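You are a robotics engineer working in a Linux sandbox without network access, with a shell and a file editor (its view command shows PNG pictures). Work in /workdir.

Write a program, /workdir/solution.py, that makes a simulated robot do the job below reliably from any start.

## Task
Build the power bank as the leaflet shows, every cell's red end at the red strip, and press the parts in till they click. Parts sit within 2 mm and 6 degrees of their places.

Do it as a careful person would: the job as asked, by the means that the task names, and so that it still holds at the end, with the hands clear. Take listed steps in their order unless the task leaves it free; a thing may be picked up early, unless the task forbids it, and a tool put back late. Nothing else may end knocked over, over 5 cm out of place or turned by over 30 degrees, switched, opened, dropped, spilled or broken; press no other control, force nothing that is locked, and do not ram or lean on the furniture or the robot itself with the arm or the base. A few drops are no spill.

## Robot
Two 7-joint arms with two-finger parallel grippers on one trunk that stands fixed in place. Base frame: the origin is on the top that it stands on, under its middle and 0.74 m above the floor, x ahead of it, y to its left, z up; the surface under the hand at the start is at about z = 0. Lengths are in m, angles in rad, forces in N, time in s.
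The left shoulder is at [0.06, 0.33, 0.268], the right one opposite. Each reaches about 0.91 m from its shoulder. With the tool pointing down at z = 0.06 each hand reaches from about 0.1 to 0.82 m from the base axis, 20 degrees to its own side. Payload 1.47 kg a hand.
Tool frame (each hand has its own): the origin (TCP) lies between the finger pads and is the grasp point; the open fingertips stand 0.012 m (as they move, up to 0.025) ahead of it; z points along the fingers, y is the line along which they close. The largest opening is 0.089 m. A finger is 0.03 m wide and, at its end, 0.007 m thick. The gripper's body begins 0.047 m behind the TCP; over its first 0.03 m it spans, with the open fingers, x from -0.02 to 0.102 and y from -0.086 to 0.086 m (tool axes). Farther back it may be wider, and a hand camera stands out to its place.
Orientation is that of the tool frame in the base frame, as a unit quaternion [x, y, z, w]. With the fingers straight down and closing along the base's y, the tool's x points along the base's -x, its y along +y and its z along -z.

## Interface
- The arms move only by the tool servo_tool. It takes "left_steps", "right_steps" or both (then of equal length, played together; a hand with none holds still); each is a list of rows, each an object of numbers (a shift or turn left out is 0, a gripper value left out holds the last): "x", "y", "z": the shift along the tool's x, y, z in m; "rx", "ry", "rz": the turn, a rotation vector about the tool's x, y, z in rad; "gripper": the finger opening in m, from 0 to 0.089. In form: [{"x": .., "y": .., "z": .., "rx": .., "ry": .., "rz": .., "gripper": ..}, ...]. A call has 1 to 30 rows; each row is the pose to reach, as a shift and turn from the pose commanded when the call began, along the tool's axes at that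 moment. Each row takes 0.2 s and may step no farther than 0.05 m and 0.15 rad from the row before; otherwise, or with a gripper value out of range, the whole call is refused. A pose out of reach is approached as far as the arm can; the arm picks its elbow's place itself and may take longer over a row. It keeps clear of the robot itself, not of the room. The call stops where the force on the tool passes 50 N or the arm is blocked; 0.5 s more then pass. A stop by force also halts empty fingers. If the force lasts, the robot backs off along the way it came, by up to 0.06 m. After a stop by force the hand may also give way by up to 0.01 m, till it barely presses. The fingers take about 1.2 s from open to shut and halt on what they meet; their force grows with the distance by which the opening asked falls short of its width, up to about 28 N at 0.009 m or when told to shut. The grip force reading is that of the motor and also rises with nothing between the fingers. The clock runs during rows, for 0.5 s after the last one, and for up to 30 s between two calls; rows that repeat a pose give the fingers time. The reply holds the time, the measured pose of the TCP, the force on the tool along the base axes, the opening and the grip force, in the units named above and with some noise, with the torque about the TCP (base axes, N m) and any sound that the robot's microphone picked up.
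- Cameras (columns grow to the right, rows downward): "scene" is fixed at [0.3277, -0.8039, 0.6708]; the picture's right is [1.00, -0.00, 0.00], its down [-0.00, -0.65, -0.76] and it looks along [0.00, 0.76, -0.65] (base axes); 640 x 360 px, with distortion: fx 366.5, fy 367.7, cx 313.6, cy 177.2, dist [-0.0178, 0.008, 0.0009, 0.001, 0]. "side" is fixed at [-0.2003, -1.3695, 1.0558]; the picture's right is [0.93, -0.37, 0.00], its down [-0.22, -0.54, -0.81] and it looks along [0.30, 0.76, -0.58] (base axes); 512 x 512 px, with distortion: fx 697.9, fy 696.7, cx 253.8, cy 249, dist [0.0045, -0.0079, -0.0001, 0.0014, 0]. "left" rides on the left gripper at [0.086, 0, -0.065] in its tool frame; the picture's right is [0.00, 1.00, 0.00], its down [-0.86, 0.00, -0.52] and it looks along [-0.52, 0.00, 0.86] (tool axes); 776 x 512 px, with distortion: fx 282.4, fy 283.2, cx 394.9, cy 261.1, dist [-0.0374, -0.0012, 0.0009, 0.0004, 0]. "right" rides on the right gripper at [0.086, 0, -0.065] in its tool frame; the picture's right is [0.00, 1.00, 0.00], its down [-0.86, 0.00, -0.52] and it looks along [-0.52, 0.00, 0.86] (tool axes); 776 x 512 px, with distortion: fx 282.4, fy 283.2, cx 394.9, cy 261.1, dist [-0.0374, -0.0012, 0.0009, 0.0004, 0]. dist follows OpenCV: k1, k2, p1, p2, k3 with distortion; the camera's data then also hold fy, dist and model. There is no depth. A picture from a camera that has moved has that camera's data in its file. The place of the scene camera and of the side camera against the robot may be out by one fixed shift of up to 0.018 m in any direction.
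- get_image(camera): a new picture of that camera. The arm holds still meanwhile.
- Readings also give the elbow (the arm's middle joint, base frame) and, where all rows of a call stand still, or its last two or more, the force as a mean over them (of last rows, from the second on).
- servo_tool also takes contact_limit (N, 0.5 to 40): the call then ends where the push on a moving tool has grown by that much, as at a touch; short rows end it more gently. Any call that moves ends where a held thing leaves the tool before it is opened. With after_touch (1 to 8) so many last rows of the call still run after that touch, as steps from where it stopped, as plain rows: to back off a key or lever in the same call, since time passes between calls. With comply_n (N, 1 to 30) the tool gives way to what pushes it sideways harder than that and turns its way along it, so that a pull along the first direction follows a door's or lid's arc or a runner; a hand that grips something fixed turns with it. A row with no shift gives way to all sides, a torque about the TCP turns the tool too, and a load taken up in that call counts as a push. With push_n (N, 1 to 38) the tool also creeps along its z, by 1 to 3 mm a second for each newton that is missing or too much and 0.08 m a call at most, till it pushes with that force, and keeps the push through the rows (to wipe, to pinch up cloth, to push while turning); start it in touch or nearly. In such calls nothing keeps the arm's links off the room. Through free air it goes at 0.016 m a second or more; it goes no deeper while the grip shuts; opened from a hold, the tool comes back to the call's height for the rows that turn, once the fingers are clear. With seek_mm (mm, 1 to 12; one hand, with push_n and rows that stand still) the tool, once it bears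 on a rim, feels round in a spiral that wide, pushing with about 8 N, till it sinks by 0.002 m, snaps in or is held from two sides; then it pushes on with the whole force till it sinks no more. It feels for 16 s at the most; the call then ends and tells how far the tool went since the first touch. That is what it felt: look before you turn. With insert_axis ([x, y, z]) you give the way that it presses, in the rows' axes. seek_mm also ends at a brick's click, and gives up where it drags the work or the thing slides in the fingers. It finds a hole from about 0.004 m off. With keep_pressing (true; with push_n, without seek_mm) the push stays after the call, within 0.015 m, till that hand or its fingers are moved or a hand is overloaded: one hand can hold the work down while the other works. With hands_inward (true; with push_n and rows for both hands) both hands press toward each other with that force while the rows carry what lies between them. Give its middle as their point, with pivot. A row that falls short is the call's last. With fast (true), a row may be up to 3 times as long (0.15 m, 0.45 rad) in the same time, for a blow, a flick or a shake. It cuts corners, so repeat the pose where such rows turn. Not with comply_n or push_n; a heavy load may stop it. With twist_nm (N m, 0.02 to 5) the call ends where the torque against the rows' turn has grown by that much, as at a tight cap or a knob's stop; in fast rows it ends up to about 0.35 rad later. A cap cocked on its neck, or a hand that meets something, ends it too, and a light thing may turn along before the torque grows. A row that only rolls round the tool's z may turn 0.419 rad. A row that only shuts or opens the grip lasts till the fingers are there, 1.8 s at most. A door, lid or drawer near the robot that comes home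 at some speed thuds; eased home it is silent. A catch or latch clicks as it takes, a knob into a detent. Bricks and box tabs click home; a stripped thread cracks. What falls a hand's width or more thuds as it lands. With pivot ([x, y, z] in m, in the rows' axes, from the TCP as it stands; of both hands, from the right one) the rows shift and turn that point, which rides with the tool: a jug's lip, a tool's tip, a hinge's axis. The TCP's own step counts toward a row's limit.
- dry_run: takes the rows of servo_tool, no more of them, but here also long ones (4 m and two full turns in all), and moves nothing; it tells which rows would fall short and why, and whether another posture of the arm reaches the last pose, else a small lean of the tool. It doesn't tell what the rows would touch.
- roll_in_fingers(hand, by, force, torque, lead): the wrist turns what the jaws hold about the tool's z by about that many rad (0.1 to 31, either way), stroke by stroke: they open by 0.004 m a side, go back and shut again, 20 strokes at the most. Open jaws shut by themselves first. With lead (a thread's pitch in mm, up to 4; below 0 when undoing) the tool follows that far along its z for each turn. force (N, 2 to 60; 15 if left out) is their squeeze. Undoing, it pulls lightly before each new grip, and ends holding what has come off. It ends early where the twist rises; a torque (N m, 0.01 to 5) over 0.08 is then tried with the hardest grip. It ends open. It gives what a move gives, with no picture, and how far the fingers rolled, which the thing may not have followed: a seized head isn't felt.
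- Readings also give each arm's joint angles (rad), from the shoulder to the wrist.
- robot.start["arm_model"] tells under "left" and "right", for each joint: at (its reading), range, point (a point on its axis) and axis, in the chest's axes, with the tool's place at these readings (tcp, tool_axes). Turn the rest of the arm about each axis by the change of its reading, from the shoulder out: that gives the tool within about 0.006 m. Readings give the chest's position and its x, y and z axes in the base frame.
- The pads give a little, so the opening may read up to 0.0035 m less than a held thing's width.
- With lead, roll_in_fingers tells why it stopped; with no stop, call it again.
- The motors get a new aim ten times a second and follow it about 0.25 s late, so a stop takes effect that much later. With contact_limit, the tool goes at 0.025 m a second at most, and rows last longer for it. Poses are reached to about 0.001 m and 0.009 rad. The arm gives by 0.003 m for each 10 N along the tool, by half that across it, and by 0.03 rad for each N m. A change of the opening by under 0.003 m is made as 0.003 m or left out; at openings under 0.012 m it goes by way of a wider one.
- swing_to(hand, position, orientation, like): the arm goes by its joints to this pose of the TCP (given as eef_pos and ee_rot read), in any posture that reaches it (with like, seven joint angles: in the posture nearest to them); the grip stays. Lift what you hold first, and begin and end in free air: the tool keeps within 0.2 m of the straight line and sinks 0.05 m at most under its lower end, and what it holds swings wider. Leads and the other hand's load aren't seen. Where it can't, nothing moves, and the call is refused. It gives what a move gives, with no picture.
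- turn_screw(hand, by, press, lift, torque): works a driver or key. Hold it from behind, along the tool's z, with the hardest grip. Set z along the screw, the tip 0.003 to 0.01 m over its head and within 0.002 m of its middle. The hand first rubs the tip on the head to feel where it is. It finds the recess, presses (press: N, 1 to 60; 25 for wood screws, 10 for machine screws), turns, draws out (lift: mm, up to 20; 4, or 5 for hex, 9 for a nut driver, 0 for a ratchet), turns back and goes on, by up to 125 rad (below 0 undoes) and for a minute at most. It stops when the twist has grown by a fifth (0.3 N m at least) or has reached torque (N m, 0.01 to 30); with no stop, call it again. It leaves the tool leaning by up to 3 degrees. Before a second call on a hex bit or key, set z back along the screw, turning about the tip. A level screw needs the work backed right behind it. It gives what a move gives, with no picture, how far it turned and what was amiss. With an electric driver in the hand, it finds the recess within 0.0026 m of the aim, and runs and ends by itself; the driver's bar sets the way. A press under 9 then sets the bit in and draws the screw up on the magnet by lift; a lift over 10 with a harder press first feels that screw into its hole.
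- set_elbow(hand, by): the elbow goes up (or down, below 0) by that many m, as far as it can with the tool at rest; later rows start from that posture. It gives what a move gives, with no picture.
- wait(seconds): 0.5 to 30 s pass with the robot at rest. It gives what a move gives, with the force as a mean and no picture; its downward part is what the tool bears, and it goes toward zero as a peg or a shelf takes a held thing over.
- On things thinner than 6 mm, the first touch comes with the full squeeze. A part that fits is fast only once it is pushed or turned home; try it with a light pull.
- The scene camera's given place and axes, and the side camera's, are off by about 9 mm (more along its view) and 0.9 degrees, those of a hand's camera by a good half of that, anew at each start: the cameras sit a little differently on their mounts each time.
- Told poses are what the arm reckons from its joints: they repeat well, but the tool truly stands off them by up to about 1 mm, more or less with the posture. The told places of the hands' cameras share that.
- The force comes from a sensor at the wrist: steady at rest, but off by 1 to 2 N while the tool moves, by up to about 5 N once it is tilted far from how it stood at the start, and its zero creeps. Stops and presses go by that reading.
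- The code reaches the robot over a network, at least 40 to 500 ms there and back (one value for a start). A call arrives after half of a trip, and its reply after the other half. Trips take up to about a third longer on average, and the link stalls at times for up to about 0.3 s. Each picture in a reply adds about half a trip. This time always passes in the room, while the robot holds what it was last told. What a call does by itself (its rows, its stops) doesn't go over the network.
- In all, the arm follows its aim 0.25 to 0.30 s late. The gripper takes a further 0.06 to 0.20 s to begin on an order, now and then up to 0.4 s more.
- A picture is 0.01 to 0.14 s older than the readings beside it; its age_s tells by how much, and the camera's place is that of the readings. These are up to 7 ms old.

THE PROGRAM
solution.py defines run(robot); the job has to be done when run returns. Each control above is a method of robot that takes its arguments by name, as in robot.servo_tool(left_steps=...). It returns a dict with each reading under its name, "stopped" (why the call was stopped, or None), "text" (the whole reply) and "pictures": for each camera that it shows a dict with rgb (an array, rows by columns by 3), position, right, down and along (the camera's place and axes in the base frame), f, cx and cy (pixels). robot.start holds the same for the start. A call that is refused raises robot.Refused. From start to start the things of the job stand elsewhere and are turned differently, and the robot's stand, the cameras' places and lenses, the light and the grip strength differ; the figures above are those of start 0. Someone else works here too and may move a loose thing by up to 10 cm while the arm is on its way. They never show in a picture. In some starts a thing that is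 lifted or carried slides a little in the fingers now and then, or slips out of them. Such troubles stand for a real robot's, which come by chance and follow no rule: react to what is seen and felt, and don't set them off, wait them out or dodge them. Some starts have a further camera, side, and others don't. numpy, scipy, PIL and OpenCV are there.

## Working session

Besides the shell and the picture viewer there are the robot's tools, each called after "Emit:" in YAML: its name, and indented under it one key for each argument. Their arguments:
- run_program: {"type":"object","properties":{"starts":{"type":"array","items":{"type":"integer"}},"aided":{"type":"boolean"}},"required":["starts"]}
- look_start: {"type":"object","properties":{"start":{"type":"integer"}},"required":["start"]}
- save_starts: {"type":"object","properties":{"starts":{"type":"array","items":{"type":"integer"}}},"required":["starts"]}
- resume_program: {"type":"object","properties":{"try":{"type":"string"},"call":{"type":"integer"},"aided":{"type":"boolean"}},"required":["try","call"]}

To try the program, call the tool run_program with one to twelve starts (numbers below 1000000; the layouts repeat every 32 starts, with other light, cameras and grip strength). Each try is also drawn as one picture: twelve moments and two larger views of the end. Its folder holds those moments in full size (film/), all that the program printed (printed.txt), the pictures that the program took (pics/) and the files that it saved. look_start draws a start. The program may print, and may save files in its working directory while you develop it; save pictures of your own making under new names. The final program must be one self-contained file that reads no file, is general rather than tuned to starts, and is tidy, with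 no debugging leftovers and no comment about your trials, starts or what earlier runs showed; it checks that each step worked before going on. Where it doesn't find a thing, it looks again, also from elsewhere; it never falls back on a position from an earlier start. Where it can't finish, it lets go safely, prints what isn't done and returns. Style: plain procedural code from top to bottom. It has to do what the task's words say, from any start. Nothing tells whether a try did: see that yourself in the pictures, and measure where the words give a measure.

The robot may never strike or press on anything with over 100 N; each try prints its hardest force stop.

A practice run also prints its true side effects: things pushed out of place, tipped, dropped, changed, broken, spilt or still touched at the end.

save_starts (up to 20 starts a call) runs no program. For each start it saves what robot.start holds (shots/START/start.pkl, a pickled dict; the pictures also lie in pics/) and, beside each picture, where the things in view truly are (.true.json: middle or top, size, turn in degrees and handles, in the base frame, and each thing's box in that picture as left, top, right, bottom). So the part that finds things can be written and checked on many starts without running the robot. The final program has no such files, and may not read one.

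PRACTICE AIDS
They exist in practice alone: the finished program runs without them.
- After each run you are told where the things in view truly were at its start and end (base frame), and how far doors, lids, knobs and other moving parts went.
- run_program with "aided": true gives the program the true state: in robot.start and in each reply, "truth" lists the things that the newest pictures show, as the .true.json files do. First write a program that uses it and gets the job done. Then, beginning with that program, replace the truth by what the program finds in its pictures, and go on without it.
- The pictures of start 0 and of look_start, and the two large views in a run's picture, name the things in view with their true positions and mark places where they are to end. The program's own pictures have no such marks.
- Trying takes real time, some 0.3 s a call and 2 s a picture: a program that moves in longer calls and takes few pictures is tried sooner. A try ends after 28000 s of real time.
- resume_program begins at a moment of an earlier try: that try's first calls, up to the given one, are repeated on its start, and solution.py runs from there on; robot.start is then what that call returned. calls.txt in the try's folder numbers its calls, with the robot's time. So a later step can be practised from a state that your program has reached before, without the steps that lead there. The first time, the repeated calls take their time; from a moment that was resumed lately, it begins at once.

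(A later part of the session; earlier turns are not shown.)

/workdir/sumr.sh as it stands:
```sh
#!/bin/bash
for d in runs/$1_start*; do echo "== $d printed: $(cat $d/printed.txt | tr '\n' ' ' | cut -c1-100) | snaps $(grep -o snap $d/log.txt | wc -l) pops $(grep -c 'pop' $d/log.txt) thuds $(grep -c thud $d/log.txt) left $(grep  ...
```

Emit:
run_program:
  starts: [129,130,131,132,133,134,135,136,137,138,139,140]

```text
start 129: the program ran to its end; ended at 1382 s after 815 calls; force stops 0; side effects: none; picture: runs/049_start129/film.png
truly, at the start (base frame, m): red contact strip middle [0.443, 0.58, 0.013], turned -90.0 degrees; white contact strip middle [0.403, 0.58, 0.013], turned -90.0 degrees; orange port plate middle [0.166, -0.148, 0.014], turned -83.0 degrees; green round cell middle [0.149, 0.671, 0.009], turned 84.0 degrees; green round cell middle [0.273, 0.73, 0.013], turned -169.0 degrees; green round cell middle [0.312, 0.649, 0.015], turned -64.0 degrees; green round cell middle [0.082, 0.495, 0.009], turned 140.0 degrees; green round cell middle [0.285, 0.563, 0.014], turned 90.0 degrees; green round cell middle [0.254, 0.53, 0.014], turned -93.0 degrees; green round cell middle [0.165, 0.511, 0.009], turned -179.0 degrees; green round cell middle [0.219, 0.394, 0.009], turned 93.0 degrees; blue socket board middle [0.132, 0.06, 0.02], turned -83.0 degrees; charge display middle [0.139, 0.005, 0.014], turned -83.0 degrees; yellow cell bar middle [0.208, -0.031, 0.016], turned -83.0 degrees; orange power bank lid middle [0.301, -0.019, 0.025], turned -83.0 degrees; power bank leaflet middle [0.558, 0.152, 0.133], turned -75.0 degrees
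truly, at the end (base frame, m): red contact strip middle [0.355, 0.298, 0.024], turned -90.0 degrees; white contact strip middle [0.285, 0.298, 0.024], turned -90.0 degrees; orange port plate middle [0.32, 0.175, 0.025], turned -90.0 degrees; green round cell middle [0.32, 0.287, 0.024], turned -90.0 degrees; green round cell middle [0.32, 0.308, 0.024], turned -90.0 degrees; green round cell middle [0.32, 0.351, 0.024], turned 90.0 degrees; green round cell middle [0.32, 0.244, 0.024], turned -90.0 degrees; green round cell middle [0.32, 0.33, 0.024], turned -90.0 degrees; green round cell middle [0.32, 0.373, 0.024], turned -90.0 degrees; green round cell middle [0.32, 0.266, 0.024], turned -90.0 degrees; green round cell middle [0.32, 0.223, 0.024], turned -90.0 degrees; blue socket board middle [0.32, 0.194, 0.021], turned -90.0 degrees; charge display middle [0.32, 0.196, 0.028], turned -90.0 degrees; yellow cell bar middle [0.32, 0.299, 0.035], turned -90.0 degrees; orange power bank lid middle [0.32, 0.28, 0.042], turned -90.0 degrees; blue cell mat middle [0.345, 0.58, 0.005], turned -90.0 degrees

start 130: the program ran to its end; ended at 1009 s after 688 calls; force stops 0; side effects: none; picture: runs/049_start130/film.png
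truly, at the start (base frame, m): red contact strip middle [0.47, 0.262, 0.013], turned -98.0 degrees; white contact strip middle [0.43, 0.267, 0.013], turned -98.0 degrees; orange port plate middle [0.315, -0.484, 0.014], turned -70.0 degrees; white torch lens middle [0.273, -0.387, 0.014], turned -70.0 degrees; purple key panel middle [0.291, -0.436, 0.014], turned -70.0 degrees; green round cell middle [0.344, 0.398, 0.016], turned 20.0 degrees; green round cell middle [0.2, 0.393, 0.009], turned 42.0 degrees; green round cell middle [0.32, 0.334, 0.014], turned -98.0 degrees; green round cell middle [0.316, 0.3, 0.014], turned -98.0 degrees; green round cell middle [0.311, 0.267, 0.014], turned 82.0 degrees; green round cell middle [0.232, 0.276, 0.009], turned -177.0 degrees; green round cell middle [0.302, 0.199, 0.014], turned 82.0 degrees; green round cell middle [0.169, 0.21, 0.009], turned -85.0 degrees; blue socket board middle [0.237, -0.289, 0.02], turned -70.0 degrees; charge display middle [0.256, -0.34, 0.014], turned -70.0 degrees; yellow cell bar middle [0.33, -0.361, 0.016], turned -70.0 degrees
truly, at the end (base frame, m): red contact strip middle [0.355, -0.002, 0.024], turned -90.0 degrees; white contact strip middle [0.285, -0.002, 0.024], turned -90.0 degrees; orange port plate middle [0.32, -0.125, 0.025], turned -90.0 degrees; white torch lens middle [0.282, -0.106, 0.025], turned -90.0 degrees; purple key panel middle [0.358, -0.106, 0.025], turned -90.0 degrees; green round cell middle [0.32, 0.03, 0.024], turned -90.0 degrees; green round cell middle [0.32, -0.077, 0.024], turned -90.0 degrees; green round cell middle [0.32, 0.073, 0.024], turned -90.0 degrees; green round cell middle [0.32, -0.012, 0.024], turned -90.0 degrees; green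 round cell middle [0.32, 0.009, 0.024], turned -90.0 degrees; green round cell middle [0.32, -0.034, 0.024], turned -90.0 degrees; green round cell middle [0.32, 0.052, 0.024], turned -90.0 degrees; green round cell middle [0.32, -0.055, 0.024], turned -90.0 degrees; blue socket board middle [0.32, -0.106, 0.021], turned -90.0 degrees; charge display middle [0.32, -0.104, 0.028], turned -90.0 degrees; yellow cell bar middle [0.32, -0.001, 0.035], turned -90.0 degrees

start 131: the program ran to its end; ended at 1229 s after 754 calls; force stops 0; side effects: none; picture: runs/049_start131/film.png
truly, at the start (base frame, m): red contact strip middle [0.489, 0.3, 0.013], turned -89.0 degrees; white contact strip middle [0.449, 0.299, 0.013], turned -89.0 degrees; orange port plate middle [0.212, -0.412, 0.014], turned -109.0 degrees; white torch lens middle [0.24, -0.31, 0.014], turned -109.0 degrees; purple key panel middle [0.223, -0.359, 0.014], turned -109.0 degrees; green round cell middle [0.208, 0.441, 0.009], turned 117.0 degrees; green round cell middle [0.33, 0.381, 0.014], turned 91.0 degrees; green round cell middle [0.33, 0.347, 0.014], turned -89.0 degrees; green round cell middle [0.222, 0.307, 0.009], turned -122.0 degrees; green round cell middle [0.133, 0.222, 0.009], turned -172.0 degrees; green round cell middle [0.333, 0.245, 0.014], turned -89.0 degrees; green round cell middle [0.355, 0.191, 0.016], turned -34.0 degrees; green round cell middle [0.116, 0.013, 0.009], turned -19.0 degrees; blue socket board middle [0.274, -0.211, 0.02], turned -109.0 degrees; charge display middle [0.256, -0.263, 0.014], turned -109.0 degrees; yellow cell bar middle [0.301, -0.326, 0.016], turned -109.0 degrees
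truly, at the end (base frame, m): red contact strip middle [0.355, -0.001, 0.024], turned -90.0 degrees; white contact strip middle [0.285, -0.002, 0.024], turned -90.0 degrees; orange port plate middle [0.32, -0.125, 0.025], turned -90.0 degrees; white torch lens middle [0.282, -0.106, 0.025], turned -90.0 degrees; purple key panel middle [0.358, -0.106, 0.025], turned -90.0 degrees; green round cell middle [0.32, -0.034, 0.024], turned 90.0 degrees; green round cell middle [0.32, 0.073, 0.024], turned -90.0 degrees; green round cell middle [0.32, -0.012, 0.024], turned -90.0 degrees; green round cell middle [0.32, -0.055, 0.024], turned 90.0 degrees; green round cell middle [0.32, -0.077, 0.024], turned -90.0 degrees; green round cell middle [0.32, 0.052, 0.024], turned -90.0 degrees; green round cell middle [0.32, 0.03, 0.024], turned -90.0 degrees; green round cell middle [0.32, 0.009, 0.024], turned -90.0 degrees; blue socket board middle [0.32, -0.106, 0.021], turned -90.0 degrees; charge display middle [0.32, -0.104, 0.028], turned -90.0 degrees; yellow cell bar middle [0.32, -0.001, 0.035], turned -90.0 degrees

start 132: the program ran to its end; ended at 1565 s after 1003 calls; force stops 0; side effects: none; picture: runs/049_start132/film.png
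truly, at the start (base frame, m): red contact strip middle [0.448, 0.31, 0.013], turned -88.0 degrees; white contact strip middle [0.408, 0.309, 0.013], turned -88.0 degrees; orange port plate middle [0.288, -0.475, 0.014], turned -70.0 degrees; white torch lens middle [0.245, -0.378, 0.014], turned -70.0 degrees; purple key panel middle [0.263, -0.427, 0.014], turned -70.0 degrees; green round cell middle [0.237, 0.458, 0.009], turned -76.0 degrees; green round cell middle [0.287, 0.39, 0.014], turned 92.0 degrees; green round cell middle [0.199, 0.349, 0.011], turned 86.0 degrees; green round cell middle [0.344, 0.308, 0.013], turned 6.0 degrees; green round cell middle [0.117, 0.191, 0.009], turned 18.0 degrees; green round cell middle [0.281, 0.258, 0.016], turned 41.0 degrees; green round cell middle [0.186, 0.172, 0.009], turned -64.0 degrees; green round cell middle [0.146, 0.002, 0.009], turned -106.0 degrees; blue socket board middle [0.209, -0.28, 0.02], turned -70.0 degrees; charge display middle [0.228, -0.331, 0.014], turned -70.0 degrees; yellow cell bar middle [0.303, -0.352, 0.016], turned -70.0 degrees
truly, at the end (base frame, m): red contact strip middle [0.355, -0.002, 0.024], turned -90.0 degrees; white contact strip middle [0.285, -0.002, 0.024], turned -90.0 degrees; orange port plate middle [0.321, -0.125, 0.025], turned -90.0 degrees; white torch lens middle [0.282, -0.105, 0.025], turned -90.0 degrees; purple key panel middle [0.358, -0.106, 0.025], turned -90.0 degrees; green round cell middle [0.32, -0.034, 0.024], turned 90.0 degrees; green round cell middle [0.32, 0.03, 0.024], turned -90.0 degrees; green round cell middle [0.32, -0.077, 0.024], turned -90.0 degrees; green round cell middle [0.32, 0.052, 0.024], turned -90.0 degrees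; green round cell middle [0.32, -0.055, 0.024], turned -90.0 degrees; green round cell middle [0.32, 0.009, 0.024], turned -90.0 degrees; green round cell middle [0.32, -0.012, 0.024], turned -90.0 degrees; green round cell middle [0.32, 0.073, 0.024], turned -90.0 degrees; blue socket board middle [0.32, -0.106, 0.021], turned -90.0 degrees; charge display middle [0.32, -0.104, 0.028], turned -90.0 degrees; yellow cell bar middle [0.32, -0.001, 0.035], turned -90.0 degrees

start 133: the program ran to its end; ended at 1150 s after 679 calls; force stops 0; side effects: none; picture: runs/049_start133/film.png
truly, at the start (base frame, m): red contact strip middle [0.433, 0.462, 0.013], turned -85.0 degrees; white contact strip middle [0.393, 0.459, 0.013], turned -85.0 degrees; orange port plate middle [0.203, -0.3, 0.014], turned -103.0 degrees; white torch lens middle [0.219, -0.196, 0.014], turned -103.0 degrees; purple key panel middle [0.208, -0.246, 0.014], turned -103.0 degrees; green round cell middle [0.289, 0.57, 0.014], turned 99.0 degrees; green round cell middle [0.268, 0.533, 0.014], turned 95.0 degrees; green round cell middle [0.087, 0.557, 0.009], turned -149.0 degrees; green round cell middle [0.001, 0.429, 0.009], turned -47.0 degrees; green round cell middle [0.296, 0.486, 0.013], turned 100.0 degrees; green round cell middle [0.349, 0.433, 0.013], turned -138.0 degrees; green round cell middle [0.283, 0.364, 0.014], turned 95.0 degrees; green round cell middle [0.154, 0.151, 0.009], turned 89.0 degrees; blue socket board middle [0.242, -0.093, 0.02], turned -103.0 degrees; charge display middle [0.23, -0.147, 0.014], turned -103.0 degrees; yellow cell bar middle [0.282, -0.204, 0.016], turned -103.0 degrees
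truly, at the end (base frame, m): red contact strip middle [0.306, 0.148, 0.024], turned -90.0 degrees; white contact strip middle [0.235, 0.149, 0.024], turned -90.0 degrees; orange port plate middle [0.27, 0.025, 0.025], turned -90.0 degrees; white torch lens middle [0.233, 0.044, 0.025], turned -90.0 degrees; purple key panel middle [0.308, 0.044, 0.025], turned -90.0 degrees; green round cell middle [0.27, 0.159, 0.024], turned -90.0 degrees; green round cell middle [0.27, 0.138, 0.024], turned -90.0 degrees; green round cell middle [0.27, 0.223, 0.024], turned -90.0 degrees; green round cell middle [0.27, 0.073, 0.024], turned -90.0 degrees; green round cell middle [0.27, 0.18, 0.024], turned -90.0 degrees; green round cell middle [0.27, 0.202, 0.024], turned -90.0 degrees; green round cell middle [0.27, 0.116, 0.024], turned -90.0 degrees; green round cell middle [0.27, 0.095, 0.024], turned -90.0 degrees; blue socket board middle [0.27, 0.044, 0.021], turned -90.0 degrees; charge display middle [0.27, 0.046, 0.028], turned -90.0 degrees; yellow cell bar middle [0.27, 0.149, 0.035], turned -90.0 degrees

start 134: the program ran to its end; ended at 1035 s after 710 calls; force stops 0; side effects: none; picture: runs/049_start134/film.png
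truly, at the start (base frame, m): red contact strip middle [0.444, 0.372, 0.013], turned -87.0 degrees; white contact strip middle [0.404, 0.37, 0.013], turned -87.0 degrees; orange port plate middle [0.282, -0.336, 0.014], turned -83.0 degrees; white torch lens middle [0.262, -0.233, 0.014], turned -83.0 degrees; purple key panel middle [0.268, -0.284, 0.014], turned -83.0 degrees; green round cell middle [0.128, 0.461, 0.009], turned -13.0 degrees; green round cell middle [0.22, 0.571, 0.009], turned -55.0 degrees; green round cell middle [0.324, 0.481, 0.013], turned 121.0 degrees; green round cell middle [0.285, 0.382, 0.014], turned -87.0 degrees; green round cell middle [0.142, 0.413, 0.009], turned 154.0 degrees; green round cell middle [0.289, 0.314, 0.014], turned -87.0 degrees; green round cell middle [0.201, 0.297, 0.011], turned -94.0 degrees; green round cell middle [0.292, 0.246, 0.014], turned -87.0 degrees; blue socket board middle [0.248, -0.128, 0.02], turned -83.0 degrees; charge display middle [0.255, -0.183, 0.014], turned -83.0 degrees; yellow cell bar middle [0.324, -0.22, 0.016], turned -83.0 degrees
truly, at the end (base frame, m): red contact strip middle [0.356, 0.098, 0.024], turned -90.0 degrees; white contact strip middle [0.285, 0.098, 0.024], turned -90.0 degrees; orange port plate middle [0.32, -0.025, 0.025], turned -90.0 degrees; white torch lens middle [0.283, -0.006, 0.025], turned -90.0 degrees; purple key panel middle [0.358, -0.006, 0.025], turned -90.0 degrees; green round cell middle [0.32, 0.045, 0.024], turned -90.0 degrees; green round cell middle [0.32, 0.173, 0.024], turned -90.0 degrees; green round cell middle [0.32, 0.109, 0.024], turned -90.0 degrees; green round cell middle [0.32, 0.13, 0.024], turned -90.0 degrees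; green round cell middle [0.32, 0.023, 0.024], turned -91.0 degrees; green round cell middle [0.32, 0.088, 0.024], turned -90.0 degrees; green round cell middle [0.32, 0.066, 0.024], turned -90.0 degrees; green round cell middle [0.32, 0.152, 0.024], turned -90.0 degrees; blue socket board middle [0.32, -0.006, 0.021], turned -90.0 degrees; charge display middle [0.32, -0.004, 0.028], turned -90.0 degrees; yellow cell bar middle [0.32, 0.099, 0.035], turned -90.0 degrees

start 135: the program ran to its end; ended at 1090 s after 697 calls; force stops 0; side effects: none; picture: runs/049_start135/film.png
truly, at the start (base frame, m): red contact strip middle [0.476, 0.271, 0.013], turned -90.0 degrees; white contact strip middle [0.436, 0.271, 0.013], turned -90.0 degrees; orange port plate middle [0.281, -0.428, 0.014], turned -98.0 degrees; white torch lens middle [0.288, -0.323, 0.014], turned -98.0 degrees; purple key panel middle [0.281, -0.374, 0.014], turned -98.0 degrees; green round cell middle [0.212, 0.328, 0.009], turned 63.0 degrees; green round cell middle [0.222, 0.299, 0.011], turned -98.0 degrees; green round cell middle [0.334, 0.295, 0.016], turned -109.0 degrees; green round cell middle [0.397, 0.253, 0.013], turned -172.0 degrees; green round cell middle [0.318, 0.253, 0.014], turned 90.0 degrees; green round cell middle [0.292, 0.173, 0.015], turned -116.0 degrees; green round cell middle [0.203, 0.197, 0.009], turned 123.0 degrees; green round cell middle [0.228, 0.065, 0.009], turned -59.0 degrees; blue socket board middle [0.303, -0.219, 0.02], turned -98.0 degrees; charge display middle [0.295, -0.273, 0.014], turned -98.0 degrees; yellow cell bar middle [0.352, -0.327, 0.016], turned -98.0 degrees
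truly, at the end (base frame, m): red contact strip middle [0.355, -0.002, 0.024], turned -90.0 degrees; white contact strip middle [0.285, -0.002, 0.024], turned -90.0 degrees; orange port plate middle [0.32, -0.125, 0.025], turned -90.0 degrees; white torch lens middle [0.283, -0.106, 0.025], turned -90.0 degrees; purple key panel middle [0.358, -0.106, 0.025], turned -90.0 degrees; green round cell middle [0.32, -0.055, 0.024], turned 90.0 degrees; green round cell middle [0.32, -0.034, 0.024], turned -90.0 degrees; green round cell middle [0.32, 0.073, 0.024], turned -90.0 degrees; green round cell middle [0.32, 0.052, 0.024], turned -90.0 degrees; green round cell middle [0.32, 0.009, 0.024], turned -90.0 degrees; green round cell middle [0.32, 0.03, 0.024], turned -90.0 degrees; green round cell middle [0.32, -0.012, 0.024], turned -90.0 degrees; green round cell middle [0.32, -0.077, 0.024], turned -90.0 degrees; blue socket board middle [0.32, -0.106, 0.021], turned -90.0 degrees; charge display middle [0.32, -0.104, 0.028], turned -90.0 degrees; yellow cell bar middle [0.32, -0.001, 0.035], turned -90.0 degrees

start 136: the program ran to its end; ended at 1214 s after 649 calls; force stops 0; side effects: none; picture: runs/049_start136/film.png
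truly, at the start (base frame, m): red contact strip middle [0.429, 0.077, 0.013], turned -87.0 degrees; white contact strip middle [0.389, 0.074, 0.013], turned -87.0 degrees; orange port plate middle [0.217, -0.68, 0.014], turned -78.0 degrees; white torch lens middle [0.188, -0.579, 0.014], turned -78.0 degrees; purple key panel middle [0.199, -0.629, 0.014], turned -78.0 degrees; green round cell middle [0.283, 0.17, 0.013], turned -90.0 degrees; green round cell middle [0.375, 0.262, 0.009], turned 4.0 degrees; green round cell middle [0.268, 0.119, 0.014], turned -87.0 degrees; green round cell middle [0.27, 0.085, 0.014], turned -87.0 degrees; green round cell middle [0.272, 0.051, 0.014], turned 93.0 degrees; green round cell middle [0.274, 0.017, 0.014], turned -87.0 degrees; green round cell middle [0.276, -0.017, 0.014], turned 93.0 degrees; green round cell middle [0.278, -0.051, 0.014], turned -87.0 degrees; blue socket board middle [0.165, -0.476, 0.02], turned -78.0 degrees; charge display middle [0.177, -0.53, 0.014], turned -78.0 degrees; yellow cell bar middle [0.248, -0.56, 0.016], turned -78.0 degrees
truly, at the end (base frame, m): red contact strip middle [0.355, -0.202, 0.024], turned -90.0 degrees; white contact strip middle [0.285, -0.202, 0.024], turned -90.0 degrees; orange port plate middle [0.321, -0.325, 0.025], turned -90.0 degrees; white torch lens middle [0.282, -0.306, 0.025], turned -90.0 degrees; purple key panel middle [0.358, -0.305, 0.025], turned -90.0 degrees; green round cell middle [0.32, -0.255, 0.024], turned -90.0 degrees; green round cell middle [0.32, -0.277, 0.024], turned -90.0 degrees; green round cell middle [0.32, -0.234, 0.024], turned -90.0 degrees; green round cell middle [0.32, -0.212, 0.024], turned -90.0 degrees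; green round cell middle [0.32, -0.191, 0.024], turned -90.0 degrees; green round cell middle [0.32, -0.17, 0.024], turned -90.0 degrees; green round cell middle [0.32, -0.148, 0.024], turned -90.0 degrees; green round cell middle [0.32, -0.127, 0.024], turned -90.0 degrees; blue socket board middle [0.32, -0.306, 0.021], turned -90.0 degrees; charge display middle [0.32, -0.304, 0.028], turned -90.0 degrees; yellow cell bar middle [0.32, -0.201, 0.035], turned -90.0 degrees

start 137: the program ran to its end; ended at 1058 s after 703 calls; force stops 0; side effects: none; picture: runs/049_start137/film.png
truly, at the start (base frame, m): red contact strip middle [0.311, 0.076, 0.013], turned -89.0 degrees; white contact strip middle [0.271, 0.075, 0.013], turned -89.0 degrees; orange port plate middle [0.251, -0.634, 0.014], turned -101.0 degrees; white torch lens middle [0.264, -0.529, 0.014], turned -101.0 degrees; purple key panel middle [0.254, -0.58, 0.014], turned -101.0 degrees; green round cell middle [0.206, 0.24, 0.011], turned -165.0 degrees; green round cell middle [0.114, 0.184, 0.014], turned -119.0 degrees; green round cell middle [0.152, 0.123, 0.014], turned -89.0 degrees; green round cell middle [0.153, 0.089, 0.014], turned -89.0 degrees; green round cell middle [0.154, 0.055, 0.014], turned 91.0 degrees; green round cell middle [0.181, 0.003, 0.014], turned -97.0 degrees; green round cell middle [0.101, -0.056, 0.013], turned 132.0 degrees; green round cell middle [0.211, -0.104, 0.009], turned 113.0 degrees; blue socket board middle [0.284, -0.426, 0.02], turned -101.0 degrees; charge display middle [0.274, -0.48, 0.014], turned -101.0 degrees; yellow cell bar middle [0.327, -0.537, 0.016], turned -101.0 degrees
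truly, at the end (base frame, m): red contact strip middle [0.355, -0.202, 0.024], turned -90.0 degrees; white contact strip middle [0.285, -0.202, 0.024], turned -90.0 degrees; orange port plate middle [0.32, -0.325, 0.025], turned -90.0 degrees; white torch lens middle [0.282, -0.306, 0.025], turned -90.0 degrees; purple key panel middle [0.358, -0.306, 0.025], turned -90.0 degrees; green round cell middle [0.32, -0.256, 0.024], turned -90.0 degrees; green round cell middle [0.32, -0.277, 0.024], turned -90.0 degrees; green round cell middle [0.32, -0.234, 0.024], turned -90.0 degrees; green round cell middle [0.32, -0.213, 0.024], turned -90.0 degrees; green round cell middle [0.32, -0.191, 0.024], turned -90.0 degrees; green round cell middle [0.32, -0.149, 0.024], turned -90.0 degrees; green round cell middle [0.32, -0.17, 0.024], turned -90.0 degrees; green round cell middle [0.32, -0.127, 0.024], turned 90.0 degrees; blue socket board middle [0.32, -0.306, 0.021], turned -90.0 degrees; charge display middle [0.32, -0.304, 0.028], turned -90.0 degrees; yellow cell bar middle [0.32, -0.201, 0.035], turned -90.0 degrees

start 138: the program ran to its end; ended at 1144 s after 729 calls; force stops 0; side effects: none; picture: runs/049_start138/film.png
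truly, at the start (base frame, m): red contact strip middle [0.443, 0.58, 0.013], turned -90.0 degrees; white contact strip middle [0.403, 0.58, 0.013], turned -90.0 degrees; orange port plate middle [0.184, -0.158, 0.014], turned -78.0 degrees; green round cell middle [0.28, 0.763, 0.009], turned -117.0 degrees; green round cell middle [0.28, 0.802, 0.009], turned -76.0 degrees; green round cell middle [0.285, 0.631, 0.014], turned -90.0 degrees; green round cell middle [0.178, 0.665, 0.009], turned -36.0 degrees; green round cell middle [0.05, 0.475, 0.009], turned -100.0 degrees; green round cell middle [0.285, 0.529, 0.014], turned -90.0 degrees; green round cell middle [0.285, 0.495, 0.014], turned 90.0 degrees; green round cell middle [0.285, 0.461, 0.014], turned -90.0 degrees; blue socket board middle [0.134, 0.046, 0.02], turned -78.0 degrees; charge display middle [0.146, -0.008, 0.014], turned -78.0 degrees; yellow cell bar middle [0.216, -0.039, 0.016], turned -78.0 degrees; orange power bank lid middle [0.308, -0.02, 0.025], turned -78.0 degrees; blue kit mat middle [0.248, -0.033, 0.01], turned -78.0 degrees
truly, at the end (base frame, m): red contact strip middle [0.356, 0.298, 0.024], turned -90.0 degrees; white contact strip middle [0.285, 0.298, 0.024], turned -90.0 degrees; orange port plate middle [0.32, 0.175, 0.025], turned -90.0 degrees; green round cell middle [0.32, 0.245, 0.024], turned -92.0 degrees; green round cell middle [0.32, 0.266, 0.024], turned -90.0 degrees; green round cell middle [0.32, 0.287, 0.024], turned -90.0 degrees; green round cell middle [0.32, 0.309, 0.024], turned -90.0 degrees; green round cell middle [0.32, 0.223, 0.024], turned -90.0 degrees; green round cell middle [0.32, 0.33, 0.024], turned -90.0 degrees; green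 round cell middle [0.32, 0.352, 0.024], turned -90.0 degrees; green round cell middle [0.32, 0.373, 0.024], turned -90.0 degrees; blue socket board middle [0.321, 0.194, 0.021], turned -90.0 degrees; charge display middle [0.32, 0.196, 0.028], turned -90.0 degrees; yellow cell bar middle [0.32, 0.299, 0.035], turned -90.0 degrees; orange power bank lid middle [0.32, 0.28, 0.042], turned -90.0 degrees; blue cell mat middle [0.345, 0.58, 0.005], turned -90.0 degrees

start 139: the program ran to its end; ended at 1309 s after 727 calls; force stops 0; side effects: none; picture: runs/049_start139/film.png
truly, at the start (base frame, m): red contact strip middle [0.416, 0.049, 0.013], turned -84.0 degrees; white contact strip middle [0.377, 0.045, 0.013], turned -84.0 degrees; orange port plate middle [0.112, -0.648, 0.014], turned -109.0 degrees; white torch lens middle [0.139, -0.546, 0.014], turned -109.0 degrees; purple key panel middle [0.122, -0.595, 0.014], turned -109.0 degrees; green round cell middle [0.247, 0.151, 0.014], turned -84.0 degrees; green round cell middle [0.164, 0.054, 0.011], turned -89.0 degrees; green round cell middle [0.169, 0.111, 0.012], turned -88.0 degrees; green round cell middle [0.257, 0.05, 0.014], turned -84.0 degrees; green round cell middle [0.305, -0.001, 0.014], turned 125.0 degrees; green round cell middle [0.172, 0.022, 0.011], turned -49.0 degrees; green round cell middle [0.128, -0.037, 0.009], turned 169.0 degrees; green round cell middle [0.065, -0.206, 0.009], turned 175.0 degrees; blue socket board middle [0.173, -0.447, 0.02], turned -109.0 degrees; charge display middle [0.155, -0.499, 0.014], turned -109.0 degrees; yellow cell bar middle [0.2, -0.562, 0.016], turned -109.0 degrees
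truly, at the end (base frame, m): red contact strip middle [0.306, -0.252, 0.024], turned -90.0 degrees; white contact strip middle [0.235, -0.252, 0.024], turned -90.0 degrees; orange port plate middle [0.27, -0.376, 0.025], turned -90.0 degrees; white torch lens middle [0.232, -0.356, 0.025], turned -90.0 degrees; purple key panel middle [0.308, -0.356, 0.025], turned -91.0 degrees; green round cell middle [0.27, -0.22, 0.024], turned -90.0 degrees; green round cell middle [0.27, -0.263, 0.024], turned -90.0 degrees; green round cell middle [0.27, -0.242, 0.024], turned -90.0 degrees; green round cell middle [0.27, -0.199, 0.024], turned -90.0 degrees; green round cell middle [0.27, -0.177, 0.024], turned -90.0 degrees; green round cell middle [0.27, -0.284, 0.024], turned 90.0 degrees; green round cell middle [0.27, -0.306, 0.024], turned -90.0 degrees; green round cell middle [0.27, -0.327, 0.024], turned -90.0 degrees; blue socket board middle [0.27, -0.356, 0.021], turned -90.0 degrees; charge display middle [0.27, -0.354, 0.028], turned -90.0 degrees; yellow cell bar middle [0.27, -0.251, 0.035], turned -90.0 degrees

start 140: the program ran to its end; ended at 1233 s after 730 calls; force stops 0; side effects: none; picture: runs/049_start140/film.png
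truly, at the start (base frame, m): red contact strip middle [0.456, 0.264, 0.013], turned -96.0 degrees; white contact strip middle [0.416, 0.268, 0.013], turned -96.0 degrees; orange port plate middle [0.274, -0.467, 0.014], turned -90.0 degrees; white torch lens middle [0.267, -0.362, 0.014], turned -90.0 degrees; purple key panel middle [0.267, -0.414, 0.014], turned -90.0 degrees; green round cell middle [0.405, 0.477, 0.009], turned 30.0 degrees; green round cell middle [0.167, 0.424, 0.009], turned 143.0 degrees; green round cell middle [0.303, 0.33, 0.014], turned -96.0 degrees; green round cell middle [0.3, 0.296, 0.014], turned -96.0 degrees; green round cell middle [0.373, 0.219, 0.013], turned 173.0 degrees; green round cell middle [0.248, 0.258, 0.013], turned -112.0 degrees; green round cell middle [0.231, 0.118, 0.011], turned -164.0 degrees; green round cell middle [0.198, 0.19, 0.011], turned -82.0 degrees; blue socket board middle [0.267, -0.257, 0.02], turned -90.0 degrees; charge display middle [0.267, -0.312, 0.014], turned -90.0 degrees; yellow cell bar middle [0.33, -0.357, 0.016], turned -90.0 degrees
truly, at the end (base frame, m): red contact strip middle [0.355, -0.001, 0.024], turned -90.0 degrees; white contact strip middle [0.285, -0.001, 0.024], turned -90.0 degrees; orange port plate middle [0.32, -0.125, 0.025], turned -90.0 degrees; white torch lens middle [0.283, -0.106, 0.025], turned -90.0 degrees; purple key panel middle [0.358, -0.105, 0.025], turned -90.0 degrees; green round cell middle [0.32, -0.012, 0.024], turned -90.0 degrees; green round cell middle [0.32, -0.077, 0.024], turned 90.0 degrees; green round cell middle [0.32, 0.073, 0.024], turned -90.0 degrees; green round cell middle [0.32, 0.009, 0.024], turned -90.0 degrees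; green round cell middle [0.32, 0.03, 0.024], turned -90.0 degrees; green round cell middle [0.32, -0.034, 0.024], turned -90.0 degrees; green round cell middle [0.32, 0.052, 0.024], turned -90.0 degrees; green round cell middle [0.32, -0.055, 0.024], turned -90.0 degrees; blue socket board middle [0.32, -0.106, 0.021], turned -90.0 degrees; charge display middle [0.32, -0.104, 0.028], turned -90.0 degrees; yellow cell bar middle [0.32, -0.001, 0.035], turned -90.0 degrees
```

```bash
cd /workdir && export OMP_NUM_THREADS=1 && ./sumr.sh 049 && cat pol.py && python3 pol.py 049
```

```text
== runs/049_start129 printed:  | snaps 12 pops 0 thuds 0 left 0 LOST 4 MISSED 3 placed 1 drag 1 handover 0 reach 0 noreach 1
 cell call : MISSED op 0.0
 cell call : look round LOST [313.6 648.6 15. ]
 cell call : located cell s0.73 [385.5 621.7 13.3] yaw 128 tilt 89 None view 61
 cell call : located cell s0.74 [385.8 622.1 13.1] yaw 159 tilt 88 None view 65
 cell call : MISSED op 69.1
 cell call : look round LOST [221. 393.1 8.7]
 cell call : located cell s0.79 [220.3 391.4 8.4] yaw 93 tilt 36 None view 94
 cell call : MISSED op 69.8
 cell call : look round LOST [220.8 390.5 9.2]
 cell call : located cell s0.80 [220.6 391. 8.7] yaw 93 tilt 32 None view 100
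 cell call : look round LOST [220.8 390.6 9.1]
 cell call : located cell s0.79 [229.1 391.2 8.9] yaw 92 tilt 25 None view 105
== runs/049_start130 printed:  | snaps 12 pops 0 thuds 0 left 2 LOST 2 MISSED 0 placed 0 drag 0 handover 0 reach 0 noreach 0
 : located cell s0.86 [232.9 277.7 8.9] yaw -177 tilt 28 None view 22
 plate call : !! 235 right stopped in row 6 (right hand): the held thing left the tool; the commanded pose is now the measured one
 plate call : look round LOST [ 315.2 -484.1 51.7]
 plate call : located plate s0.85 [ 315.7 -486.2 12.9] yaw -70 tilt 15 None view 47
 cell call : !! 424 left stopped in row 8 (left hand): the held thing left the tool; the commanded pose is now the measured one
 cell call : look round LOST [387.7 254.7 64.9]
 cell call : located cell s0.81 [386.3 300.7 13.2] yaw 166 tilt 104 None view 75
== runs/049_start131 printed:  | snaps 12 pops 0 thuds 0 left 2 LOST 3 MISSED 1 placed 1 drag 0 handover 0 reach 0 noreach 4
 plate call : !! 219 right stopped in row 6 (right hand): the held thing left the tool; the commanded pose is now the measured one
 plate call : look round LOST [ 211.8 -412. 50.3]
 plate call : located plate s0.86 [ 212. -412.3 13.3] yaw -108 tilt 0 None view 43
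 cell call : MISSED op 0.0
 cell call : look round LOST [209.6 442.7 8.7]
 cell call : located cell s0.83 [196.9 387.9 8.6] yaw -67 tilt 96 None view 82
 cell call : !! 636 left stopped in row 9 (left hand): the held thing left the tool; the commanded pose is now the measured one
 cell call : look round LOST [177.5 82.2 63.1]
 cell call : located cell s0.79 [175. 87.7 8.6] yaw 43 tilt 107 None view 100
== runs/049_start132 printed:  | snaps 12 pops 0 thuds 0 left 0 LOST 9 MISSED 6 placed 3 drag 3 handover 0 reach 9 noreach 4
 : located cell s0.85 [236.2 457.1 8.8] yaw 104 tilt 7 None view 22
 cell call : !! 334 left left hand out of reach, approached as far as the arm can: row 6 (row 6: the arm would meet the robot's bo
 cell call : MISSED op 76.4
 cell call : look round LOST [286.5 388.9 12.4]
 cell call : located cell s0.82 [284.5 389.6 13.4] yaw -92 tilt 108 None view 61
 cell call : !! 358 left left hand out of reach, approached as far as the arm can: row 6 (row 6: the arm would meet the robot's bo
 cell call : MISSED op 76.4
 cell call : look round LOST [285.6 389.7 12.9]
 cell call : located cell s0.81 [286.4 389.8 13.3] yaw 89 tilt 66 None view 66
 cell call : !! 383 left left hand out of reach, approached as far as the arm can: row 7 (row 7: the arm would meet the robot's bo
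 cell call : look round LOST [285.8 389.8 13.2]
 cell call : located cell s0.80 [286.2 389.8 13.5] yaw 92 tilt 33 None view 71
 cell call : !! 406 left left hand out of reach, approached as far as the arm can: row 3 (row 3: the arm would meet the robot's bo
 cell call : MISSED op 76.8
 cell call : look round LOST [285.8 389.9 13.2]
 cell call : located cell s0.81 [286.1 389.7 13.5] yaw 92 tilt 11 None view 76
 cell call : !! 429 left left hand out of reach, approached as far as the arm can: row 6 (row 6: the arm would meet the robot's bo
 cell call : MISSED op 30.8
 cell call : look round LOST [285.8 388.8 13.2]
 cell call : located cell s0.80 [284.9 389.8 13.7] yaw -84 tilt 105 None view 81
 cell call : !! 452 left left hand out of reach, approached as far as the arm can: row 7 (row 7: the arm would meet the robot's bo
 cell call : look round LOST [285.7 388.9 13.2]
 cell call : located cell s0.82 [286. 389.8 13.6] yaw -88 tilt 100 None view 86
 cell call : !! 592 left left hand out of reach, approached as far as the arm can: row 4 (row 4: the arm would meet the robot's bo
 cell call : MISSED op 76.4
 cell call : look round LOST [279.5 256.3 15. ]
 cell call : located cell s0.84 [279.9 257.2 15.7] yaw 40 tilt 46 None view 105
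 cell call : !! 616 left left hand out of reach, approached as far as the arm can: row 6 (row 6: the arm would meet the robot's bo
 cell call : MISSED op 76.4
 cell call : look round LOST [279.6 257.3 15.3]
 cell call : located cell s0.83 [279.7 257.5 16. ] yaw 41 tilt 49 None view 110
 cell call : !! 641 left left hand out of reach, approached as far as the arm can: row 5 (row 5: the arm would meet the robot's bo
 cell call : look round LOST [279.6 257.4 15.4]
 cell call : located cell s0.83 [279.6 257.6 15.7] yaw 41 tilt 49 None view 115
== runs/049_start133 printed:  | snaps 12 pops 0 thuds 0 left 0 LOST 0 MISSED 0 placed 1 drag 0 handover 0 reach 0 noreach 1
== runs/049_start134 printed:  | snaps 12 pops 0 thuds 0 left 0 LOST 0 MISSED 0 placed 3 drag 0 handover 0 reach 0 noreach 0
== runs/049_start135 printed:  | snaps 12 pops 0 thuds 0 left 0 LOST 0 MISSED 0 placed 2 drag 0 handover 0 reach 0 noreach 4
== runs/049_start136 printed:  | snaps 12 pops 0 thuds 0 left 0 LOST 1 MISSED 1 placed 0 drag 0 handover 0 reach 0 noreach 0
 cell call : MISSED op 76.8
 cell call : look round LOST [267.4 119.3 12.7]
 cell call : located cell s0.84 [298.2 121.6 13.3] yaw -84 tilt 74 None view 77
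== runs/049_start137 printed:  | snaps 12 pops 0 thuds 0 left 1 LOST 1 MISSED 0 placed 1 drag 0 handover 0 reach 0 noreach 0
 cell call : !! 589 left stopped in row 13 (left hand): the held thing left the tool; the commanded pose is now the measured one
 cell call : look round LOST [416.1 31.1 64.3]
 cell call : located cell s0.85 [361.7 37.8 10.9] yaw 95 tilt 120 None view 87
== runs/049_start138 printed:  | snaps 12 pops 0 thuds 0 left 1 LOST 3 MISSED 1 placed 0 drag 1 handover 0 reach 0 noreach 0
 bar call : look round LOST [321.3 298.1 39.5]
 bar call : located bar s0.96 [323.2 297.8 36.6] yaw -90 tilt 8 None view 90
 bar call : look round LOST [323. 297.8 38.1]
 bar call : located bar s0.97 [322.8 297.6 36.4] yaw -90 tilt 9 None view 96
 bar call : !! 665 left stopped in row 1 (left hand): the held thing left the tool; the commanded pose is now the measured one
 bar call : MISSED op 0.0
 bar call : look round LOST [322.5 297.6 37.9]
 bar call : located bar s0.97 [319.6 299. 36.5] yaw -90 tilt 0 None view 101
== runs/049_start139 printed:  | snaps 12 pops 0 thuds 0 left 1 LOST 1 MISSED 0 placed 2 drag 0 handover 0 reach 0 noreach 0
 cell call : !! 519 right head pan, tilt: [-0.485, 1.089] stopped in row 12 (right hand): the held thing left the tool; the comman
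 cell call : look round LOST [ 326.9 -149.3 64.4]
 cell call : located cell s0.82 [ 332.4 -126.6 9.1] yaw -110 tilt 159 None view 82
== runs/049_start140 printed:  | snaps 12 pops 0 thuds 0 left 1 LOST 2 MISSED 1 placed 1 drag 0 handover 0 reach 0 noreach 0
 cell call : !! 443 left stopped in row 16 (left hand): the held thing left the tool; the commanded pose is now the measured one
 cell call : look round LOST [386.6 66.1 64.4]
 cell call : located cell s0.84 [399.4 144.9 12.9] yaw -52 tilt 10 None view 73
 cell call : located cell s0.81 [398.7 144.3 12.7] yaw -52 tilt 10 None view 77
 cell call : MISSED op 76.5
 cell call : look round LOST [306.1 470.6 8.7]
 cell call : located cell s0.81 [378.4 461. 8.6] yaw -93 tilt 55 None view 96
 cell call : located cell s0.83 [378.5 460.8 8.8] yaw 84 tilt 108 None view 100
from off import *
# pol.py run... : the case seen before the bar and before the cover goes in, rectified
ims=[];lab=[]
for d in sorted(sum((glob.glob('runs/%s*'%a.replace('_','_start')) for a in sys.argv[1:]),[])):
    V=pickle.load(open(d+'/views.pkl','rb'));F=pics(d)
    c=[i for i,v in enumerate(V) if v['tag'] in('cover','bar','after bar') and i<len(F) and sum(n=='cell' for n,_ in v['built'])==8 and not(v['tag']=='cover' and v['gap']<.03)]
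    if not c: continue
    world['mount']={h:[v for v in V if v['hand']==h][-1]['mount'] for h in HANDS}
    best=None
    for i in c:
        v=V[i];v['rgb']=np.zeros((512,776,3));case=v['case'][v['hand']];pts=grid(raised(case,.033),(.118,.048),.00045)
        s=sample(unhidden(v),project(v,pts)).mean()-np.linalg.norm(v['tool'][:2,3]-case[:2,3])
        if best is None or s>best[0]: best=(s,i,pts)
    _,i,pts=best;im=sample(cv2.imread(F[i]),project(V[i],pts))[::-1]
    ims.append(np.ascontiguousarray(np.clip((im/np.percentile(im,97))**.8*255,0,255).astype(np.uint8)));lab.append(d[5:])
cv2.imwrite('v/m1.png',mont(ims,3,1,lab))
```

View /workdir/v/m1.png

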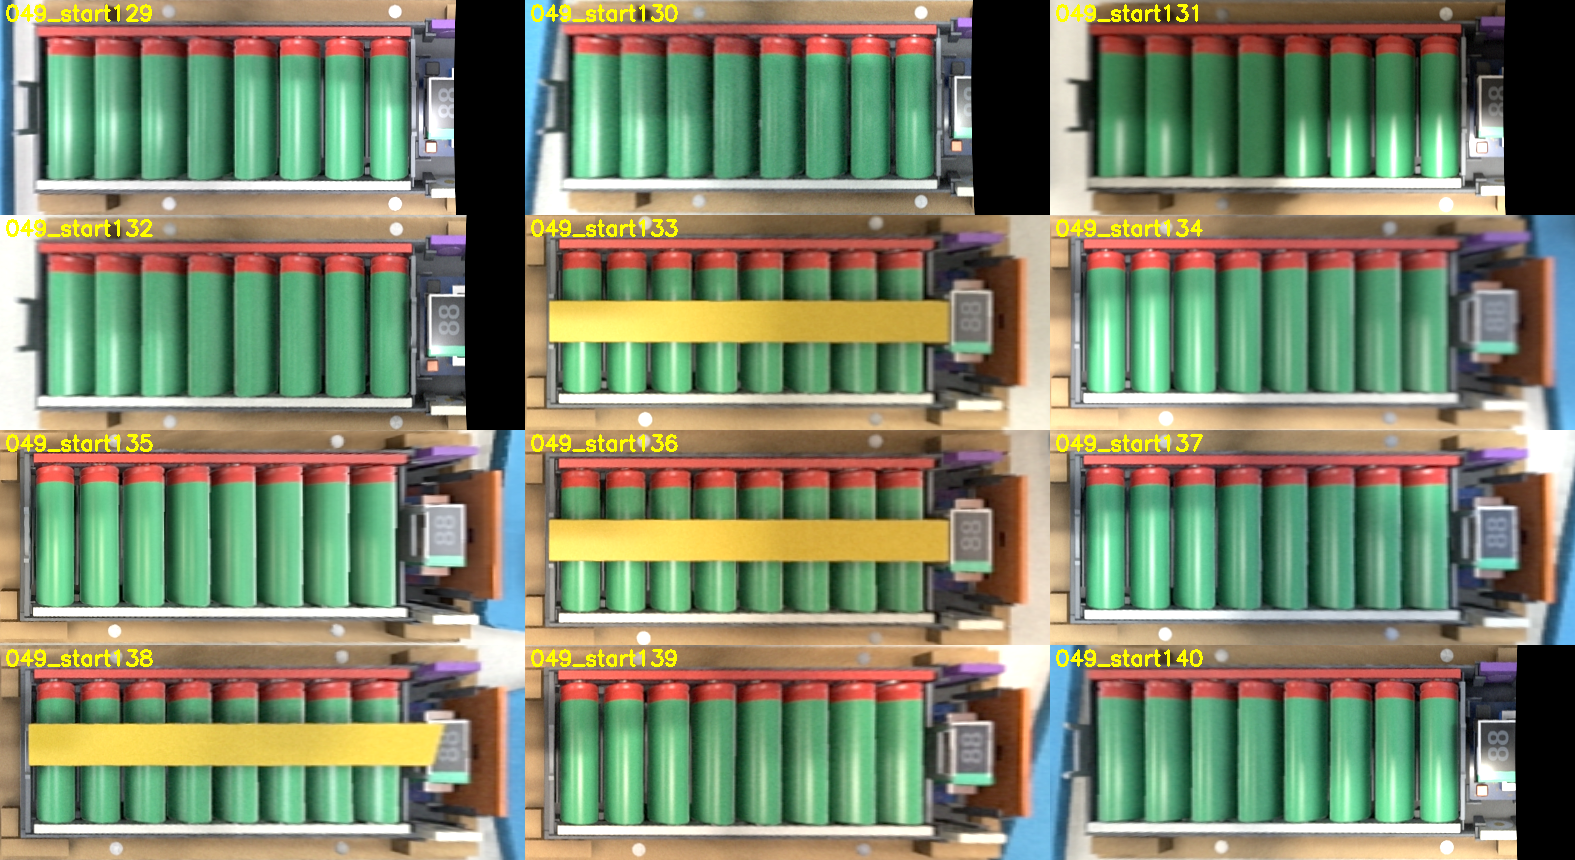

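```bash
cd /workdir && grep -n 'out of reach' runs/049_start132/log.txt | cut -c1-420 | head -4; awk '/^plan/{p++} p>=7 && p<=16' runs/049_start132/notes.txt | cut -c1-200 | head -70
```

```text
380: mv 334 l t479 at [286.6 389.   51.7] miss [ 0.1  0.1 22.4 -0.   2.8 -4.4] F [0.4 0.5 0.1] op 76.4 {'contact_limit': 4}  left hand out of reach, approached as far as the arm can: row 6 (row 6: the arm would meet the robot's body; short by 0.004 m and 0.0 rad) q -2.2 1.9 1.7 2.9 -1.5 1.9 2.3
381:!! 334 left left hand out of reach, approached as far as the arm can: row 6 (row 6: the arm would meet the robot's body; short by 0.004 m and 0.0 rad) None
406: mv 358 l t519 at [285.6 397.3  52.1] miss [ 0.2  0.6 22.3  1.4  1.4 -3.3] F [ 0.2  0.2 -0.1] op 76.4 {'contact_limit': 4}  left hand out of reach, approached as far as the arm can: row 6 (row 6: the arm would meet the robot's body; short by 0.005 m and 0.0 rad) q -2.3 1.7 1.7 2.9 -1.5 1.8 2.3
407:!! 358 left left hand out of reach, approached as far as the arm can: row 6 (row 6: the arm would meet the robot's body; short by 0.005 m and 0.0 rad) None
plan board call 155 t242 right cost 22.2 w39 room 20.1 gap 51 p1  [ 212.  -278.7   22.5] r160 tw-1.6 lean 0.00 0.00
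  case 14 [ 0.1 -0.1  0.1 -0. ] view 36
plan board call 163 t264 right cost 21.4 w39 room 20.1 gap 51 p1  [ 212.  -278.7   22.5] r160 tw-1.6 lean 0.00 0.00
  close 0.035 [ 209.8 -279.6   23.2] -70 s1.00 ;
plan board call 170 t270 right cost 21.1 w39 room 22.0 gap 51 p1  [ 209.8 -279.6   23.2] r158 tw-1.5 lean 0.00 0.00
  short [-0.1 -0.1  0.1] False
  held [0.2 0.3 0.5 0.  0.2 0. ] s1.00 op 39.2 
  case 0 [ 0.  0.  0. -0.] view 39
  in above 4.8 [-0.8 -0.6  5.3 -0.1] [0.2 0.  0.3] call 182
  in above 1.5 [-0.1 -0.1  2.  -0.1] [ 0.9 -1.   3.8] call 183
  push 16 1 43.7
plan display call 186 t296 right cost 20.8 w28 room 16.3 gap 40 p1  [ 231.5 -331.2   18. ] r173 tw-1.2 lean 0.00 0.00
  close 0.035 [ 229.1 -331.5   18.4] -70 s0.96 ;
plan display call 193 t301 right cost 20.4 w28 room 16.7 gap 40 p1  [ 229.1 -331.5   18.4] r171 tw-1.2 lean 0.00 0.00
  short [-0.3 -0.5  0.1] False
  held [ 0.   0.6  1.   0.  -0.2  0. ] s0.62 op 28.0 
  case 0 [ 0.  0.  0. -0.] view 42
  in above 0.9 [0.  0.  1.4 0.2] [ 0.2 -0.2  1. ] call 205
  push 16 0 53.3
  press display True proud 1.1
  push 14 0 57.2
  push 22 1 56.2
  after 
plan plate call 218 t332 right cost 20.9 w3 room 25.0 gap 15 p1  [ 288.  -474.7   23. ] r270 tw-2.2 lean 0.00 0.00
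  case 16 [-0.5  0.4  0.2  0. ] view 44
plan plate call 221 t338 right cost 20.9 w3 room 25.0 gap 15 p1  [ 288.  -474.7   23. ] r270 tw-2.2 lean 0.00 0.00
  close 0.035 [ 288.3 -474.1   22. ] 110 s1.00 ;
plan plate call 228 t344 right cost 20.2 w3 room 24.4 gap 15 p1  [ 288.3 -474.1   22. ] r270 tw-2.2 lean 0.00 0.00
  short [-0.7 -0.5  0.5] False
  held [-0.5 -0.  -0.2  0.  -0.  -0.1] s0.50 op 2.8 
  case 12 [-0.6  0.2  0.2 -0. ] view 47
  in above -1.0 [ 0.3  0.2  3.  -0.3] [0.3 0.  0.4] call 240
  press plate True proud -0.3
  push 10 0 57.8
  after 
plan lens call 253 t375 right cost 21.1 w4 room 24.2 gap 16 p1  [ 246.5 -377.7   23. ] r192 tw-1.0 lean 0.00 0.00
  case 14 [-0.3 -0.1  0.3  0.1] view 49
plan lens call 256 t380 right cost 21.0 w4 room 24.2 gap 16 p1  [ 246.5 -377.7   23. ] r192 tw-1.0 lean 0.00 0.00
  close 0.035 [ 245.6 -378.5   23.2] 110 s1.00 ;
```

```bash
cd /workdir && sed -n '/call 3[01][0-9] t/,$p' runs/049_start132/notes.txt | cut -c1-170 | grep -v '  case\|in above' | head -90; grep -n 'swing' runs/049_start132/log.txt | cut -c1-150 | head -60
```

```text
1: swing 1 l t4 [-0.29, -0.51, -0.01, 2.25, -0.0, 1.4, 0.0] [-0.3  0.7 -0.1] 
2: swing 2 r t7 [-0.29, -0.51, -0.01, 2.25, -0.0, 1.4, 0.0] [ 0.1 -0.2  0.1] 
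170: swing 160 r t258 [-2.5, 0.45, 2.2, 2.07, 2.48, -0.94, -2.49] [-0.2 -0.2  0.3] 
786: swing 689 r t1058 [-0.97, -0.66, 0.24, 2.58, 0.25, 0.71, -0.19] [-0.2  0.1  0.3] 
825: swing 722 l t1119 [-2.51, 0.45, 2.21, 2.08, 2.47, -0.94, -2.49] [-0.1 -0.5 -0.6] 
982: swing 855 l t1329 [-0.97, -0.65, 0.24, 2.58, 0.26, 0.71, -0.2] [-0.2  0.4  0.4] 
983: swing 856 l t1334 [1.14, 0.43, -2.22, 2.07, -2.5, -0.93, 2.51] [ 0.2 -0.3 -0.4] 
1011: swing 881 l t1385 [-0.97, -0.66, 0.24, 2.58, 0.26, 0.71, -0.19] [ 0.1 -0.2  0.1] 
```

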